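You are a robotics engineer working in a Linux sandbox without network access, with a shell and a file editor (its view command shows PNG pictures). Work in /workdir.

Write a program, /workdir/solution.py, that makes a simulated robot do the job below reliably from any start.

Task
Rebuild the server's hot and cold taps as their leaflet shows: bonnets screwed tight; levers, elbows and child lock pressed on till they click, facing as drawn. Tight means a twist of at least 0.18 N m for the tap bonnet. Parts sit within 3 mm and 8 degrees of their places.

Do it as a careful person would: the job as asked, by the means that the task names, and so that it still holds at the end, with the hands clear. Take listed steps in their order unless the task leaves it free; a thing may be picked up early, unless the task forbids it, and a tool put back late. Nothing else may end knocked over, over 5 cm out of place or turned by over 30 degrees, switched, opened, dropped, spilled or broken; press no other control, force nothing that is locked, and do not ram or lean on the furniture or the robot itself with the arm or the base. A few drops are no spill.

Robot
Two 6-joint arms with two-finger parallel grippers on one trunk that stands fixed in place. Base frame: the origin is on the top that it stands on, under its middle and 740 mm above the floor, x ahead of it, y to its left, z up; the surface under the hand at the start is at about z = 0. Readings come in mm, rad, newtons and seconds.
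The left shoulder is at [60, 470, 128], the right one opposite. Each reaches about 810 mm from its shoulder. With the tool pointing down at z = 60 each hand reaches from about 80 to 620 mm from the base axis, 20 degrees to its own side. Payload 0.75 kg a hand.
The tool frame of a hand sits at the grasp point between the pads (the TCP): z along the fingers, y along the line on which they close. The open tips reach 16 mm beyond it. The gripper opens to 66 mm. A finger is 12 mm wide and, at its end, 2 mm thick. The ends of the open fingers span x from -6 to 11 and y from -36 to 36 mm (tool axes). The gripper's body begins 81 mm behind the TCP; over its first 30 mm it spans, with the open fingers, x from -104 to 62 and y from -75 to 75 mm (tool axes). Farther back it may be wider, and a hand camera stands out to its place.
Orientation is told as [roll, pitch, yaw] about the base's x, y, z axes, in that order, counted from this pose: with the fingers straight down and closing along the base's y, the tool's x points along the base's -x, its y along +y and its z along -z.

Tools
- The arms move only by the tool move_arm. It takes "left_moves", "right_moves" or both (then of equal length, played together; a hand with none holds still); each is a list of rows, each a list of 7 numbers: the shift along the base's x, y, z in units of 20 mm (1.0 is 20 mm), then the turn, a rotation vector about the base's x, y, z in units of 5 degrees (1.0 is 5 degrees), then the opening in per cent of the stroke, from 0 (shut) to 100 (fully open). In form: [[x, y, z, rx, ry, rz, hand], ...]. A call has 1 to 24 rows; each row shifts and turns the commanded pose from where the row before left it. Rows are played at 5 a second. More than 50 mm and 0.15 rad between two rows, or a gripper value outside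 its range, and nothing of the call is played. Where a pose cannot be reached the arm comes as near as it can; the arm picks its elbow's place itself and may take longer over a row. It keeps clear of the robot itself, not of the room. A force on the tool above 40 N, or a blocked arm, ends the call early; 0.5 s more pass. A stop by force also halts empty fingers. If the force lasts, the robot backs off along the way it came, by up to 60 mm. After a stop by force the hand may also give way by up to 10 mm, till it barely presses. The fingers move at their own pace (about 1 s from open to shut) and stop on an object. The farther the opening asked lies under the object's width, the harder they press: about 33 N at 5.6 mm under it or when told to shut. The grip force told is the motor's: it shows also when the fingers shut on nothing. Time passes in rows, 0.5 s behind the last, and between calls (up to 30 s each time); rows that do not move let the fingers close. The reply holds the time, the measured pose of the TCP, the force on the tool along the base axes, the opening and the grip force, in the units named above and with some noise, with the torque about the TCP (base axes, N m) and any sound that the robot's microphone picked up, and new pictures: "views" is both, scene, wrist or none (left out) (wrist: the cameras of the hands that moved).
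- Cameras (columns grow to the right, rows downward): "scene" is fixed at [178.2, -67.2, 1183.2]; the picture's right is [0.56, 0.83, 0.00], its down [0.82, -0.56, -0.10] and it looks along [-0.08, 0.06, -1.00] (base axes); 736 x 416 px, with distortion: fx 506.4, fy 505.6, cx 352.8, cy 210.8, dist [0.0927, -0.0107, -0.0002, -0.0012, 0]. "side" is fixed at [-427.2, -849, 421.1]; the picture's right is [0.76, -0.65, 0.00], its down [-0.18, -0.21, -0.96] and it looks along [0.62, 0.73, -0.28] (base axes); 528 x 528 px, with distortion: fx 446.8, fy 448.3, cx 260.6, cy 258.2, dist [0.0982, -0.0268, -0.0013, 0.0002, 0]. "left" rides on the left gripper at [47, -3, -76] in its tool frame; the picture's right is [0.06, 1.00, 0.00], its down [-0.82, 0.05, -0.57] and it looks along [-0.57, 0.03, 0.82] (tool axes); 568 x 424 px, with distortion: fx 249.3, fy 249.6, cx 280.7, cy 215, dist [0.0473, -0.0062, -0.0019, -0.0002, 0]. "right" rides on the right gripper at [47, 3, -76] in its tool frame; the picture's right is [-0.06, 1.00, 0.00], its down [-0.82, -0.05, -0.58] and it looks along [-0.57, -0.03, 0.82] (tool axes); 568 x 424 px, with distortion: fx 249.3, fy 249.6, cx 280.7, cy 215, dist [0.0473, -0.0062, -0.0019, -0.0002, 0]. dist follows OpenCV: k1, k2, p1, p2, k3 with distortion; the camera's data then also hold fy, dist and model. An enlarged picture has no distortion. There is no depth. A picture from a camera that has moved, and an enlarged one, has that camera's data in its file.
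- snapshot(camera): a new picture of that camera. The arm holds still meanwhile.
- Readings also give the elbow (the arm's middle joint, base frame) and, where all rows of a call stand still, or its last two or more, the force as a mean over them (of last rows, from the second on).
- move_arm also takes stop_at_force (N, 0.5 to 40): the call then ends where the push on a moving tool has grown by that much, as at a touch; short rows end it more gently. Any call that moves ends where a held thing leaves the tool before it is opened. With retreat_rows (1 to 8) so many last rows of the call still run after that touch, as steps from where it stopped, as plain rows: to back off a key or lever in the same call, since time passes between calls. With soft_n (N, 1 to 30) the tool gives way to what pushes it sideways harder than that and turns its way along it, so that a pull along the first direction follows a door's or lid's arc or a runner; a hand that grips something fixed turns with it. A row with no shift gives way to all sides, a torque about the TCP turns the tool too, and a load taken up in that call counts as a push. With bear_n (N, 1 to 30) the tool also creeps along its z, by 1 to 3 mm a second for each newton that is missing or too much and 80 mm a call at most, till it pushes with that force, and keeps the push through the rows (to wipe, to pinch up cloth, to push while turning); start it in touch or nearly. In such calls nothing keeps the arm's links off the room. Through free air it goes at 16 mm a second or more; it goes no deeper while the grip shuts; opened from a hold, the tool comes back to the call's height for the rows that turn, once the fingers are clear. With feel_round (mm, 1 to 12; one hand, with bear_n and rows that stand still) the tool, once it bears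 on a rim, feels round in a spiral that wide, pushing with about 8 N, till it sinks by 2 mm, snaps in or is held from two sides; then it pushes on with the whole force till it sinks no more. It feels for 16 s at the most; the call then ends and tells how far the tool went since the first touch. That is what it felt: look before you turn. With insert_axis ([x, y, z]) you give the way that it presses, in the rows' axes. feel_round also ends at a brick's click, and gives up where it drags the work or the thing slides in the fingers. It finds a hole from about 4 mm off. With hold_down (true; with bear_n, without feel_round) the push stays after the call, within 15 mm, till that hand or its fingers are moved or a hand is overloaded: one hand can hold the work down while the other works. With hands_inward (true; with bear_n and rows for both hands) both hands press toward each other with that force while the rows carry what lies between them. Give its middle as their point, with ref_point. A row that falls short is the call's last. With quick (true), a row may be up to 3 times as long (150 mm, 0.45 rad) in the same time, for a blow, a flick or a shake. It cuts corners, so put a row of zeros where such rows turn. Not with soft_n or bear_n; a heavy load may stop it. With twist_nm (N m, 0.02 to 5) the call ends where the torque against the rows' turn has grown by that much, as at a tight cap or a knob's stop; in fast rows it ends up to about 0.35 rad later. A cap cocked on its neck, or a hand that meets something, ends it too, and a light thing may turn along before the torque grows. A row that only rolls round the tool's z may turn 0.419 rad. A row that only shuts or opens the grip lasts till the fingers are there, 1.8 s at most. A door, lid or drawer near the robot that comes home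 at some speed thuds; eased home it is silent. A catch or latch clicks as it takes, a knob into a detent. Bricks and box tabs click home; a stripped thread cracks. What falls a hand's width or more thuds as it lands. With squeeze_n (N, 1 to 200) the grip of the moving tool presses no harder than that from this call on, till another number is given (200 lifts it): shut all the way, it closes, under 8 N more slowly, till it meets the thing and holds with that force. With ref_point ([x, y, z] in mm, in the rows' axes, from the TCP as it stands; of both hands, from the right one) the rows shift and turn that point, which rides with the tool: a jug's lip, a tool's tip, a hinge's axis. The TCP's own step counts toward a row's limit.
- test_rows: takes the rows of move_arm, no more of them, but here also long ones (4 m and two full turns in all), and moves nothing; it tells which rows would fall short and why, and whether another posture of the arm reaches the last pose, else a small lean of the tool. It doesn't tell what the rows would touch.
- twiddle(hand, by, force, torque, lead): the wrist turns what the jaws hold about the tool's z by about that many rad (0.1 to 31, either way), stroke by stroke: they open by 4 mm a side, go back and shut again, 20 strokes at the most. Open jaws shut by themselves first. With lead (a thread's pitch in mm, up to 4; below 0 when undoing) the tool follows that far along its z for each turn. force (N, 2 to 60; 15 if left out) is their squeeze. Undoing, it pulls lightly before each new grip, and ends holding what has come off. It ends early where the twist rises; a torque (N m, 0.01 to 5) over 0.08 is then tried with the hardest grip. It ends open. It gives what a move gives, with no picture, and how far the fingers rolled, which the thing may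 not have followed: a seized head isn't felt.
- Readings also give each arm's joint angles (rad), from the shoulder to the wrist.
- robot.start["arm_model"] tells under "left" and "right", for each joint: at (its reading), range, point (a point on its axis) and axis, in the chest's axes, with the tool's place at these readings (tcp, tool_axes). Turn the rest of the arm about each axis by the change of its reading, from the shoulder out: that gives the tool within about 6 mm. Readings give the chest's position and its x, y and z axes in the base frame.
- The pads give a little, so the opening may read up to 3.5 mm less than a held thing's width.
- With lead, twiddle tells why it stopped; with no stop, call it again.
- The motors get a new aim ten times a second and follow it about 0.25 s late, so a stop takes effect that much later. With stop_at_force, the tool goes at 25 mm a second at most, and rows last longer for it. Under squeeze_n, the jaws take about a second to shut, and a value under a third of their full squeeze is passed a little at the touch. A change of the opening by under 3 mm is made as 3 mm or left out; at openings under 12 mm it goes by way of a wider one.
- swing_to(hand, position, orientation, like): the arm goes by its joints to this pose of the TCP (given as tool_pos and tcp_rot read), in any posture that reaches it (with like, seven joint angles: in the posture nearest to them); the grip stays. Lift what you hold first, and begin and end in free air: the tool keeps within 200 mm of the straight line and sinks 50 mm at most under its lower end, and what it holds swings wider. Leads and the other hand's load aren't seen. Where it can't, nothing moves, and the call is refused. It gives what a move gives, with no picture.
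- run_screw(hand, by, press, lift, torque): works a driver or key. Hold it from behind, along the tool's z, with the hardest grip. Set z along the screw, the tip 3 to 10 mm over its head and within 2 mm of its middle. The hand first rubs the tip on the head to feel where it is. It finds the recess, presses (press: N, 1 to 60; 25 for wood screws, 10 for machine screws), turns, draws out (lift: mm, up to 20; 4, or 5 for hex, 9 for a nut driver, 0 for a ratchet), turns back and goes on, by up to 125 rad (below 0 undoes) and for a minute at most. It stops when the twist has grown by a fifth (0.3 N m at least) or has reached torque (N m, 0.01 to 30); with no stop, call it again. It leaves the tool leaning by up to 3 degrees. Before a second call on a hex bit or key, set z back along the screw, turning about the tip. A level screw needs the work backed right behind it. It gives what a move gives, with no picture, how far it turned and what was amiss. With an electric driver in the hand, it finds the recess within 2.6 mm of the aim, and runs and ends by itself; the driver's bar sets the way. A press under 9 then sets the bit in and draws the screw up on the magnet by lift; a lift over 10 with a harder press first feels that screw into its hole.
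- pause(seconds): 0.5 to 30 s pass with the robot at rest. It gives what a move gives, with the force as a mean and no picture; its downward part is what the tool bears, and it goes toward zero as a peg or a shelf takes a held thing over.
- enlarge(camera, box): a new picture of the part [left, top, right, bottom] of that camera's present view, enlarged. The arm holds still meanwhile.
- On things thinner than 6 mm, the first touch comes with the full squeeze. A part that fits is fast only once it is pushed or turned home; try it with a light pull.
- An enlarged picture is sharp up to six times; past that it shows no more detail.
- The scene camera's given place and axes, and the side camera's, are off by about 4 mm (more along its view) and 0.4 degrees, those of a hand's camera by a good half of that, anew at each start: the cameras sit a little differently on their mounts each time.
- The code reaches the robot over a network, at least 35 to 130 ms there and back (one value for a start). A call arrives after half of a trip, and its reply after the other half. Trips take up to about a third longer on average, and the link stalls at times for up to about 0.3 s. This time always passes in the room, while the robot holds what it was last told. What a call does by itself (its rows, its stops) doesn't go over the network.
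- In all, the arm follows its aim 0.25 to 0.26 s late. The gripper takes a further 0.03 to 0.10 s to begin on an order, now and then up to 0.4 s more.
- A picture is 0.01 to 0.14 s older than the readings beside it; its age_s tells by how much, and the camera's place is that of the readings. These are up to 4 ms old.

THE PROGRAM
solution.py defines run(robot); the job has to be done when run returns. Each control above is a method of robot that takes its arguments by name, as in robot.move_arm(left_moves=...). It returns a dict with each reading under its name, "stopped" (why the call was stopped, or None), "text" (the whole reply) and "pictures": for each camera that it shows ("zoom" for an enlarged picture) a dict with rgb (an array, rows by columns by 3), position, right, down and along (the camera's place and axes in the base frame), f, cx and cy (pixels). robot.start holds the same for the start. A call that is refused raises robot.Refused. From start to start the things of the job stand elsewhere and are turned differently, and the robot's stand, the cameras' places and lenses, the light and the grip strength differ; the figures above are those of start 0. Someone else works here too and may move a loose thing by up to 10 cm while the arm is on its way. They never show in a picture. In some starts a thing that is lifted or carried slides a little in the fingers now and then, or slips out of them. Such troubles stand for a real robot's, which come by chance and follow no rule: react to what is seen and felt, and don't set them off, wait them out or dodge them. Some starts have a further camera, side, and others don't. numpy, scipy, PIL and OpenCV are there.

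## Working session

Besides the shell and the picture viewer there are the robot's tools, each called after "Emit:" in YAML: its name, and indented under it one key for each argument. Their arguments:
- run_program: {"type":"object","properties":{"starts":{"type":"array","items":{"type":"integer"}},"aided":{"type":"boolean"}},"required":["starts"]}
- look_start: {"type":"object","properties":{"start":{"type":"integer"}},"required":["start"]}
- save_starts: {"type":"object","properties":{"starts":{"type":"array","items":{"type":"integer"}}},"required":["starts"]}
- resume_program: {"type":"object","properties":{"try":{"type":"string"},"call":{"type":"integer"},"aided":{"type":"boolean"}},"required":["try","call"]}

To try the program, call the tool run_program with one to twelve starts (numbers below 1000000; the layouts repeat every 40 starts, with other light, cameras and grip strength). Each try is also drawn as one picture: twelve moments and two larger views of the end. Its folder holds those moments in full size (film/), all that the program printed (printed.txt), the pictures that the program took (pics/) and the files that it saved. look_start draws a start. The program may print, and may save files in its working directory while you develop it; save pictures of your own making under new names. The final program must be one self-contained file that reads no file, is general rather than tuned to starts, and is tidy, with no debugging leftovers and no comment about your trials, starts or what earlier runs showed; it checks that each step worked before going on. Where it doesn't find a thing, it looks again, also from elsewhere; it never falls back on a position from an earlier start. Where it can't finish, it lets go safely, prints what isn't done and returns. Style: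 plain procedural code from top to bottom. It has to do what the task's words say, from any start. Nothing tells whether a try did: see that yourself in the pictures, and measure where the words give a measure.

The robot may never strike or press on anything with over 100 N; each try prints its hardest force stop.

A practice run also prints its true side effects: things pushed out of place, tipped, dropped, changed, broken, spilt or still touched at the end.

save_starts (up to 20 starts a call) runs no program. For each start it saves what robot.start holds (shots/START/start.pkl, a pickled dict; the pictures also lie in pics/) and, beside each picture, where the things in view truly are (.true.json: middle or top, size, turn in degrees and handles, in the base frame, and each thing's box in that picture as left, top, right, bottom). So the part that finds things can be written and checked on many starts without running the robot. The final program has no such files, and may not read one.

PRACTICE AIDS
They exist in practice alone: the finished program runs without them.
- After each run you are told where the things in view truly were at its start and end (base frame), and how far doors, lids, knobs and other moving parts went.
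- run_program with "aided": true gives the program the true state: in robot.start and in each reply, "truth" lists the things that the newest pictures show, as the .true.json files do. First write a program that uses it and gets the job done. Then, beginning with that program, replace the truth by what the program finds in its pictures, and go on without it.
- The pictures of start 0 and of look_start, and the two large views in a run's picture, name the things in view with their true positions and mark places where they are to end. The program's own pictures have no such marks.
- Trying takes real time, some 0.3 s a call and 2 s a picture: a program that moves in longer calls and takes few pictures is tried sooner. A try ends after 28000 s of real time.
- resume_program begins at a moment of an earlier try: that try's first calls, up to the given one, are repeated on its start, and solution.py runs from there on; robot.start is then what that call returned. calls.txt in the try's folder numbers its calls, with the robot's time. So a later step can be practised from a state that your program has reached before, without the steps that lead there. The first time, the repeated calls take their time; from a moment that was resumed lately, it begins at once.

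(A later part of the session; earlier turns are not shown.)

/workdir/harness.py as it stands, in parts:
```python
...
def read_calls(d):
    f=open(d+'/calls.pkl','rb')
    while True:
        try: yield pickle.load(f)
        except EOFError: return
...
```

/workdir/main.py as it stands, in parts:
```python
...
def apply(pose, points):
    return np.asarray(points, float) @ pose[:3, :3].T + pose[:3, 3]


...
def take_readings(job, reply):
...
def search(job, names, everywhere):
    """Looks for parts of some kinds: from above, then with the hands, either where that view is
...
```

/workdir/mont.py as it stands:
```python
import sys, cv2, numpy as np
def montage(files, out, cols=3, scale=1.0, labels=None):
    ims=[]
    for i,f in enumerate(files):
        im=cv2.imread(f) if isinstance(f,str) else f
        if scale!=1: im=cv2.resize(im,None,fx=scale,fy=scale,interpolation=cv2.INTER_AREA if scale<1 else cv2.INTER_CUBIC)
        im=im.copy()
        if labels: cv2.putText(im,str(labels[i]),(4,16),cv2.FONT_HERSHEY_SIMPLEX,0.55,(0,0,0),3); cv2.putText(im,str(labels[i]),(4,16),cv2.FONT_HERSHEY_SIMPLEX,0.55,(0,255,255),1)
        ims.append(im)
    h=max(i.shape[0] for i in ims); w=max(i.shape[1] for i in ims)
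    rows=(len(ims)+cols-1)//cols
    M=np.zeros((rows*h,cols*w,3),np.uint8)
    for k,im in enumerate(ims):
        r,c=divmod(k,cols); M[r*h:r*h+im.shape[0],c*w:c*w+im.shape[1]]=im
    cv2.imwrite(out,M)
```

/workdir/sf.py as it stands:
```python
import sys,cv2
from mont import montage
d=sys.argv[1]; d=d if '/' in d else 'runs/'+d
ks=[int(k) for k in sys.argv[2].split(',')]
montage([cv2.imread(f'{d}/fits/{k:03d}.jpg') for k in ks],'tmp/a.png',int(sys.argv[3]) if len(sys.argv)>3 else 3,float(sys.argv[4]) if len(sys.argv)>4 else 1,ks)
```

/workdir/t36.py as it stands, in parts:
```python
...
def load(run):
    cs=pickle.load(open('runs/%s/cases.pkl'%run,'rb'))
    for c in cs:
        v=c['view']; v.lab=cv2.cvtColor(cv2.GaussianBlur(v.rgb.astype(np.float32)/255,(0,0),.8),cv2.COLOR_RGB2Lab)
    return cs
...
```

```bash
cd /workdir && cat > low.py <<'E'
import glob,re,sys,numpy as np
R={}
for f in sorted(sum([glob.glob('runs/%s*/out.txt'%p) for p in sys.argv[1:]],[])):
    L=open(f).read().split('\n')
    for i,l in enumerate(L):
        m=re.search(r'#(\d+) +lowered (\w+) .*from (\[.*?\]) to (\[.*?\]) dF (\[.*?\]) w(\S+) lean (\d+)',l)
        if m:
            n=next((x for x in L[i:] if 'INSPECT' in x),None)
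            if not n: continue
            k=re.search(r'INSPECT (.*?) -?1 (\w+) q\S+ col\S+ (\[.*?\]) tilt(\d+)',n); z=eval(k.group(3))[2]; kind=k.group(1)
            good=k.group(2)=='True' and int(k.group(4))<9 and z<(10 if kind=='bonnet' else 4.5)
            R.setdefault(kind,[]).append((good,f[5:-8],m.group(1),eval(m.group(3)),eval(m.group(4)),eval(m.group(5)),int(m.group(7)),z,int(k.group(4))))
for k,v in R.items():
    g=[x for x in v if x[0]]; z=np.array([x[4][2] for x in g]); xy=np.array([np.hypot(*x[4][:2]) for x in g])
    print(k,len(g),'end z',np.percentile(z,[0,10,50,90,100]).round(1),'xy',np.percentile(xy,[50,90,100]).round(1),'from z',np.percentile([x[3][2] for x in g],[0,50,90,100]).round(1))
    for x in v:
        if not x[0]: print('   BAD',*x[1:])
E
python low.py 042 043; python sf.py 043_start1009 95,96,97,101,102,103 6 0.6; cp tmp/a.png tmp/b.png; python sf.py 043_start1018 5,6,7,100,101,102 6 0.6; cat > vs.py <<'E'
import cv2,numpy as np
a=cv2.imread('tmp/b.png');b=cv2.imread('tmp/a.png');w=max(a.shape[1],b.shape[1])
cv2.imwrite('tmp/a.png',np.vstack([np.pad(x,((0,0),(0,w-x.shape[1]),(0,0))) for x in (a,b)]))
E
python vs.py
```

```text
cup 36 end z [-3.8 -1.8  0.   1.7  5.3] xy [0.7 1.3 2.4] from z [-1.5 -0.1  0.9  1.8]
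   BAD 042_start1022 62 [0.3, 0.3, -1.4] [-0.4, -0.1, -1.4] [5, 10, 3] 7 21.7 0
   BAD 042_start1022 90 [0.1, -0.1, 1.1] [0.9, 0.3, 0.8] [10, 20, 8] 8 32.6 37
   BAD 043_start1018 66 [-0.2, -0.0, 0.2] [0.1, -0.4, 4.3] [4, -5, 9] 9 26.8 11
stem 36 end z [-4.9 -3.9 -0.7  1.6  2.3] xy [0.7 1.4 2.1] from z [-1.3 -0.1  0.6  1.2]
spring 35 end z [-2.7 -1.1  0.6  1.5  3. ] xy [0.8 1.6 2.2] from z [-1.6 -0.3  1.   1.2]
   BAD 042_start1005 219 [0.2, -0.3, 1.0] [0.4, 0.2, -0.1] [2, -4, 5] 13 32.1 58
   BAD 043_start1016 204 [-0.3, 0.1, -0.9] [1.3, 0.7, 3.3] [-4, -13, 5] 2 20.9 0
   BAD 043_start1026 232 [0.2, 0.0, 1.4] [1.8, -2.8, 7.8] [2, 0, 4] 45 24.8 0
bonnet 36 end z [-1.8 -1.5 -0.   2.9  6.9] xy [0.6 1.4 2.6] from z [-1.4 -0.1  0.8  1.5]
elbow 34 end z [-2.4 -1.4  0.4  6.6  7.9] xy [0.7 1.2 1.7] from z [-1.4 -0.4  1.1  1.5]
   BAD 042_start1010 654 [1.8, -0.5, 2.1] [-0.3, 0.9, -9.0] [1, -4, -8] 11 -6.8 0
   BAD 043_start1009 535 [0.4, 0.1, 0.1] [0.8, -1.1, 5.1] [3, -12, 14] 7 5.9 17
   BAD 043_start1009 560 [0.0, 0.2, 0.3] [2.1, -0.1, 3.5] [7, -15, 12] 7 5.3 14
   BAD 043_start1015 714 [-1.6, 0.8, 0.4] [2.2, -1.0, 8.1] [-8, 12, 8] 1 4.7 3
   BAD 043_start1018 617 [-0.0, -0.2, 0.1] [0.1, -0.4, 5.9] [2, -2, 15] 6 6.3 14
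red lever 17 end z [-3.5 -2.4 -0.2  2.1  5.2] xy [0.8 1.7 2.7] from z [-1.8  0.1  3.4  6.9]
blue lever 17 end z [-3.7 -1.3 -0.4  3.   4.8] xy [0.8 1.2 3.5] from z [-1.4 -0.2  0.4  0.6]
lock 17 end z [-2.6 -2.1  0.1  2.5  2.9] xy [0.5 1.4 2.2] from z [-3.1 -0.1  1.1  1.3]
ring 1 end z [-1.4 -1.4 -1.4 -1.4 -1.4] xy [1.4 1.4 1.4] from z [-0.3 -0.3 -0.3 -0.3]
```

View /workdir/tmp/a.png

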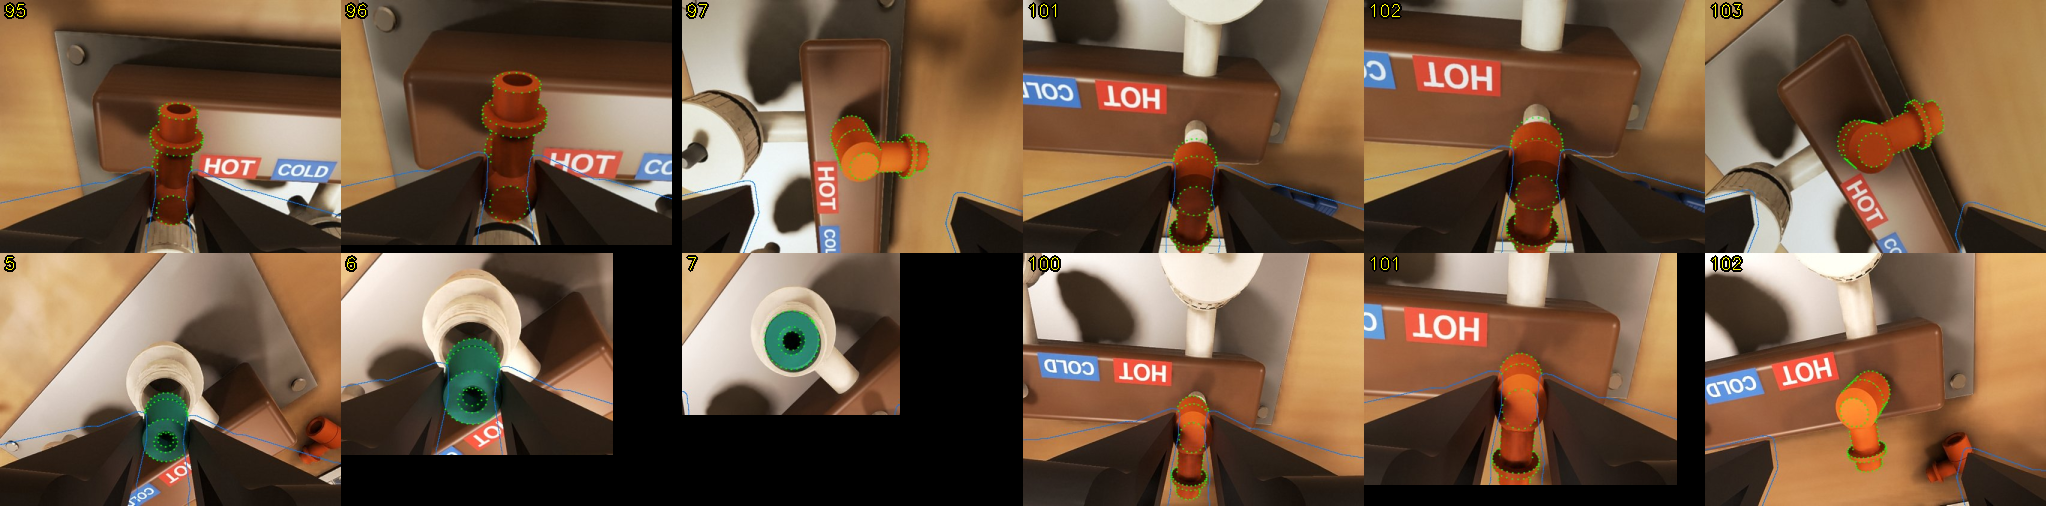

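```bash
cd /workdir && cat > t66.py <<'E'
import sys,pickle,numpy as np,harness as H,main as M
def show(run,a,b,step):
    job,_=pickle.load(open('runs/%s/ck_%s.pkl'%(run,step),'rb'))
    order={}; 
    for n,(name,kw,r) in enumerate(H.read_calls('runs/'+run)):
        if n>b: break
        if name=='move_arm' and n>=a:
            M.take_readings(job,r); hand=[k for k in kw if 'moves' in k][0][:-6]; arm=job.arms[M.HANDS.index(hand)]
            rows=np.array(kw[hand+'_moves']); 
            print(n,len(rows),'cmd',(rows[:,:3].sum(0)*20).round(1),'pinch',M.apply(arm.pose,M.PINCH).round(1),'q',(arm.q*1000).round().astype(int),r[hand+'_ft_force'])
show('043_start1026',905,912,'lock'); print(); show('043_start1013',657,664,'elbow');print(); show('043_start1009',691,699,'redlever')
E
python t66.py
```

```text
905 8 cmd [  1.9  -0.1 -38. ] pinch [467.4 -76.8  24.9] q [-955  958  752  104  903 -209] [3.2, -5.2, 4.1]
907 3 cmd [ -0.5  -0.6 -12.4] pinch [467.3 -75.5  12.3] q [-955  963  785  111  864 -216] [3.2, -4.5, 2.7]
908 2 cmd [-0.6  1.6 -3.5] pinch [465.2 -72.9   4.4] q [-955  973  784  109  877 -214] [-10.7, 16.3, 1.1]
909 1 cmd [ 3.1 -4.2 33.2] pinch [467.2 -75.1   9.7] q [-955  964  791  113  858 -216] [12.5, -19.2, -1.7]
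910 1 cmd [ -1.    2.1 -27.9] pinch [468.7 -73.6  11.2] q [-955  966  780  124  872 -228] [-9.1, 13.2, 0.1]
911 1 cmd [-2.3  1.6 -6.2] pinch [467.6 -73.7   7.6] q [-955  973  778  119  875 -222] [-4.7, 7.0, 1.6]
912 1 cmd [ 2.3 -3.7 32.5] pinch [466.9 -74.3  10.7] q [-955  964  786  112  869 -216] [12.9, -19.1, -1.2]

658 3 cmd [  1.4   0.5 -32.9] pinch [356.4 -16.  101.7] q [ 993  744  804   -1 1598    1] [-1.2, -0.8, 2.2]
659 1 cmd [ 1.1 -0.4 17.3] pinch [356.4 -16.1  95.7] q [ 992  745  821    2 1582    0] [9.8, 17.7, 2.9]
660 1 cmd [-0.3  0.3  0.7] pinch [357.1 -16.   96.3] q [ 991  740  830    1 1572   -1] [8.8, 14.0, 0.8]
661 1 cmd [  0.9   1.3 -18.3] pinch [357.5 -16.5  96.4] q [ 991  740  829   -1 1573   -2] [-1.8, -2.7, 1.3]
662 1 cmd [-1.5  1.1 12. ] pinch [357.3 -16.5  96.1] q [ 991  739  831   -1 1572   -1] [7.6, 11.0, 1.8]
663 1 cmd [  0.9  -0.5 -10.8] pinch [357.8 -16.2  95.2] q [ 991  741  832   -1 1569   -2] [2.4, 4.5, 2.9]
664 1 cmd [-1.1  0.7 12.5] pinch [357.3 -15.  101.6] q [ 991  740  811    2 1586   -1] [0.7, 1.6, -0.2]

691 3 cmd [  0.5  -0.1 -11.6] pinch [205.3  38.7 120.8] q [1274  648  912   28 1580 1555] [3.9, 17.2, 2.4]
693 2 cmd [-2.9  1.1 -0.6] pinch [204.9  38.7 121.2] q [1273  649  910   32 1582 1554] [4.1, 11.7, 0.8]
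694 1 cmd [0.1 0.1 2. ] pinch [204.2  39.1 121.1] q [1276  649  910   28 1581 1555] [3.0, 13.7, 1.3]
695 1 cmd [ 0.2 -0.2  2. ] pinch [203.6  39.7 121.5] q [1276  647  911   32 1578 1555] [3.4, 14.5, 1.5]
696 1 cmd [-0.5  0.   1.7] pinch [204.   40.  122.1] q [1276  645  913   32 1575 1554] [5.3, 17.4, 2.5]
697 1 cmd [-0.2 -0.   1.3] pinch [203.8  40.  123.7] q [1276  640  917   31 1571 1555] [1.8, 7.0, -2.0]
698 1 cmd [ 0.7 -0.2  0.3] pinch [203.8  40.  124. ] q [1276  640  916   31 1572 1555] [1.3, 3.9, -2.9]
699 20 cmd [  1.3   0.3 -31.9] pinch [203.4  39.2 113.8] q [1277  638  954   31 1539 1554] [1.2, 4.1, 4.9]
```

```bash
cd /workdir && grep -h "closer spring" runs/043_start1011/out.txt runs/043_start1039/out.txt | cut -c1-130; python sf.py 043_start1011 37,39 3 0.8; cp tmp/a.png tmp/b.png; python sf.py 043_start1039 37,39 3 0.8; python vs.py; cp tmp/a.png tmp/b.png;  python sf.py 043_start1026 48,45 3 0.8; python - <<'E'
import cv2,numpy as np
a=cv2.imread('/workdir/tmp/b.png');b=cv2.imread('/workdir/tmp/a.png');h=max(a.shape[0],b.shape[0])
cv2.imwrite('/workdir/tmp/a.png',np.hstack([np.pad(x,((0,h-x.shape[0]),(0,0),(0,0))) for x in (a,b)]))
E
```

```text
 214.6 #140  closer spring[264, -116, 7] q0.92 -> ['spring[395, -206, 7] q0.90'] pic30
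 218.1 #142  closer spring[395, -206, 7] q0.90 -> ['spring[396, -206, 7] q0.87n'] pic31
 278.0 #183  closer spring[287, -518, 7] q0.52 -> ['spring[264, -116, 7] q0.50'] pic39
 260.2 #160  closer spring[140, 141, 7] q0.79 -> ['spring[247, -121, 7] q0.82', 'spring[136, 138, 7] q0.93n'] pic30
 302.8 #188  closer spring[247, -121, 7] q0.82 -> [] pic37
 350.0 #210  closer spring[-128, 232, 7] q0.53 -> ['spring[305, 211, 15] q0.51', 'spring[247, -121, 7] q0.50'] pic39
```

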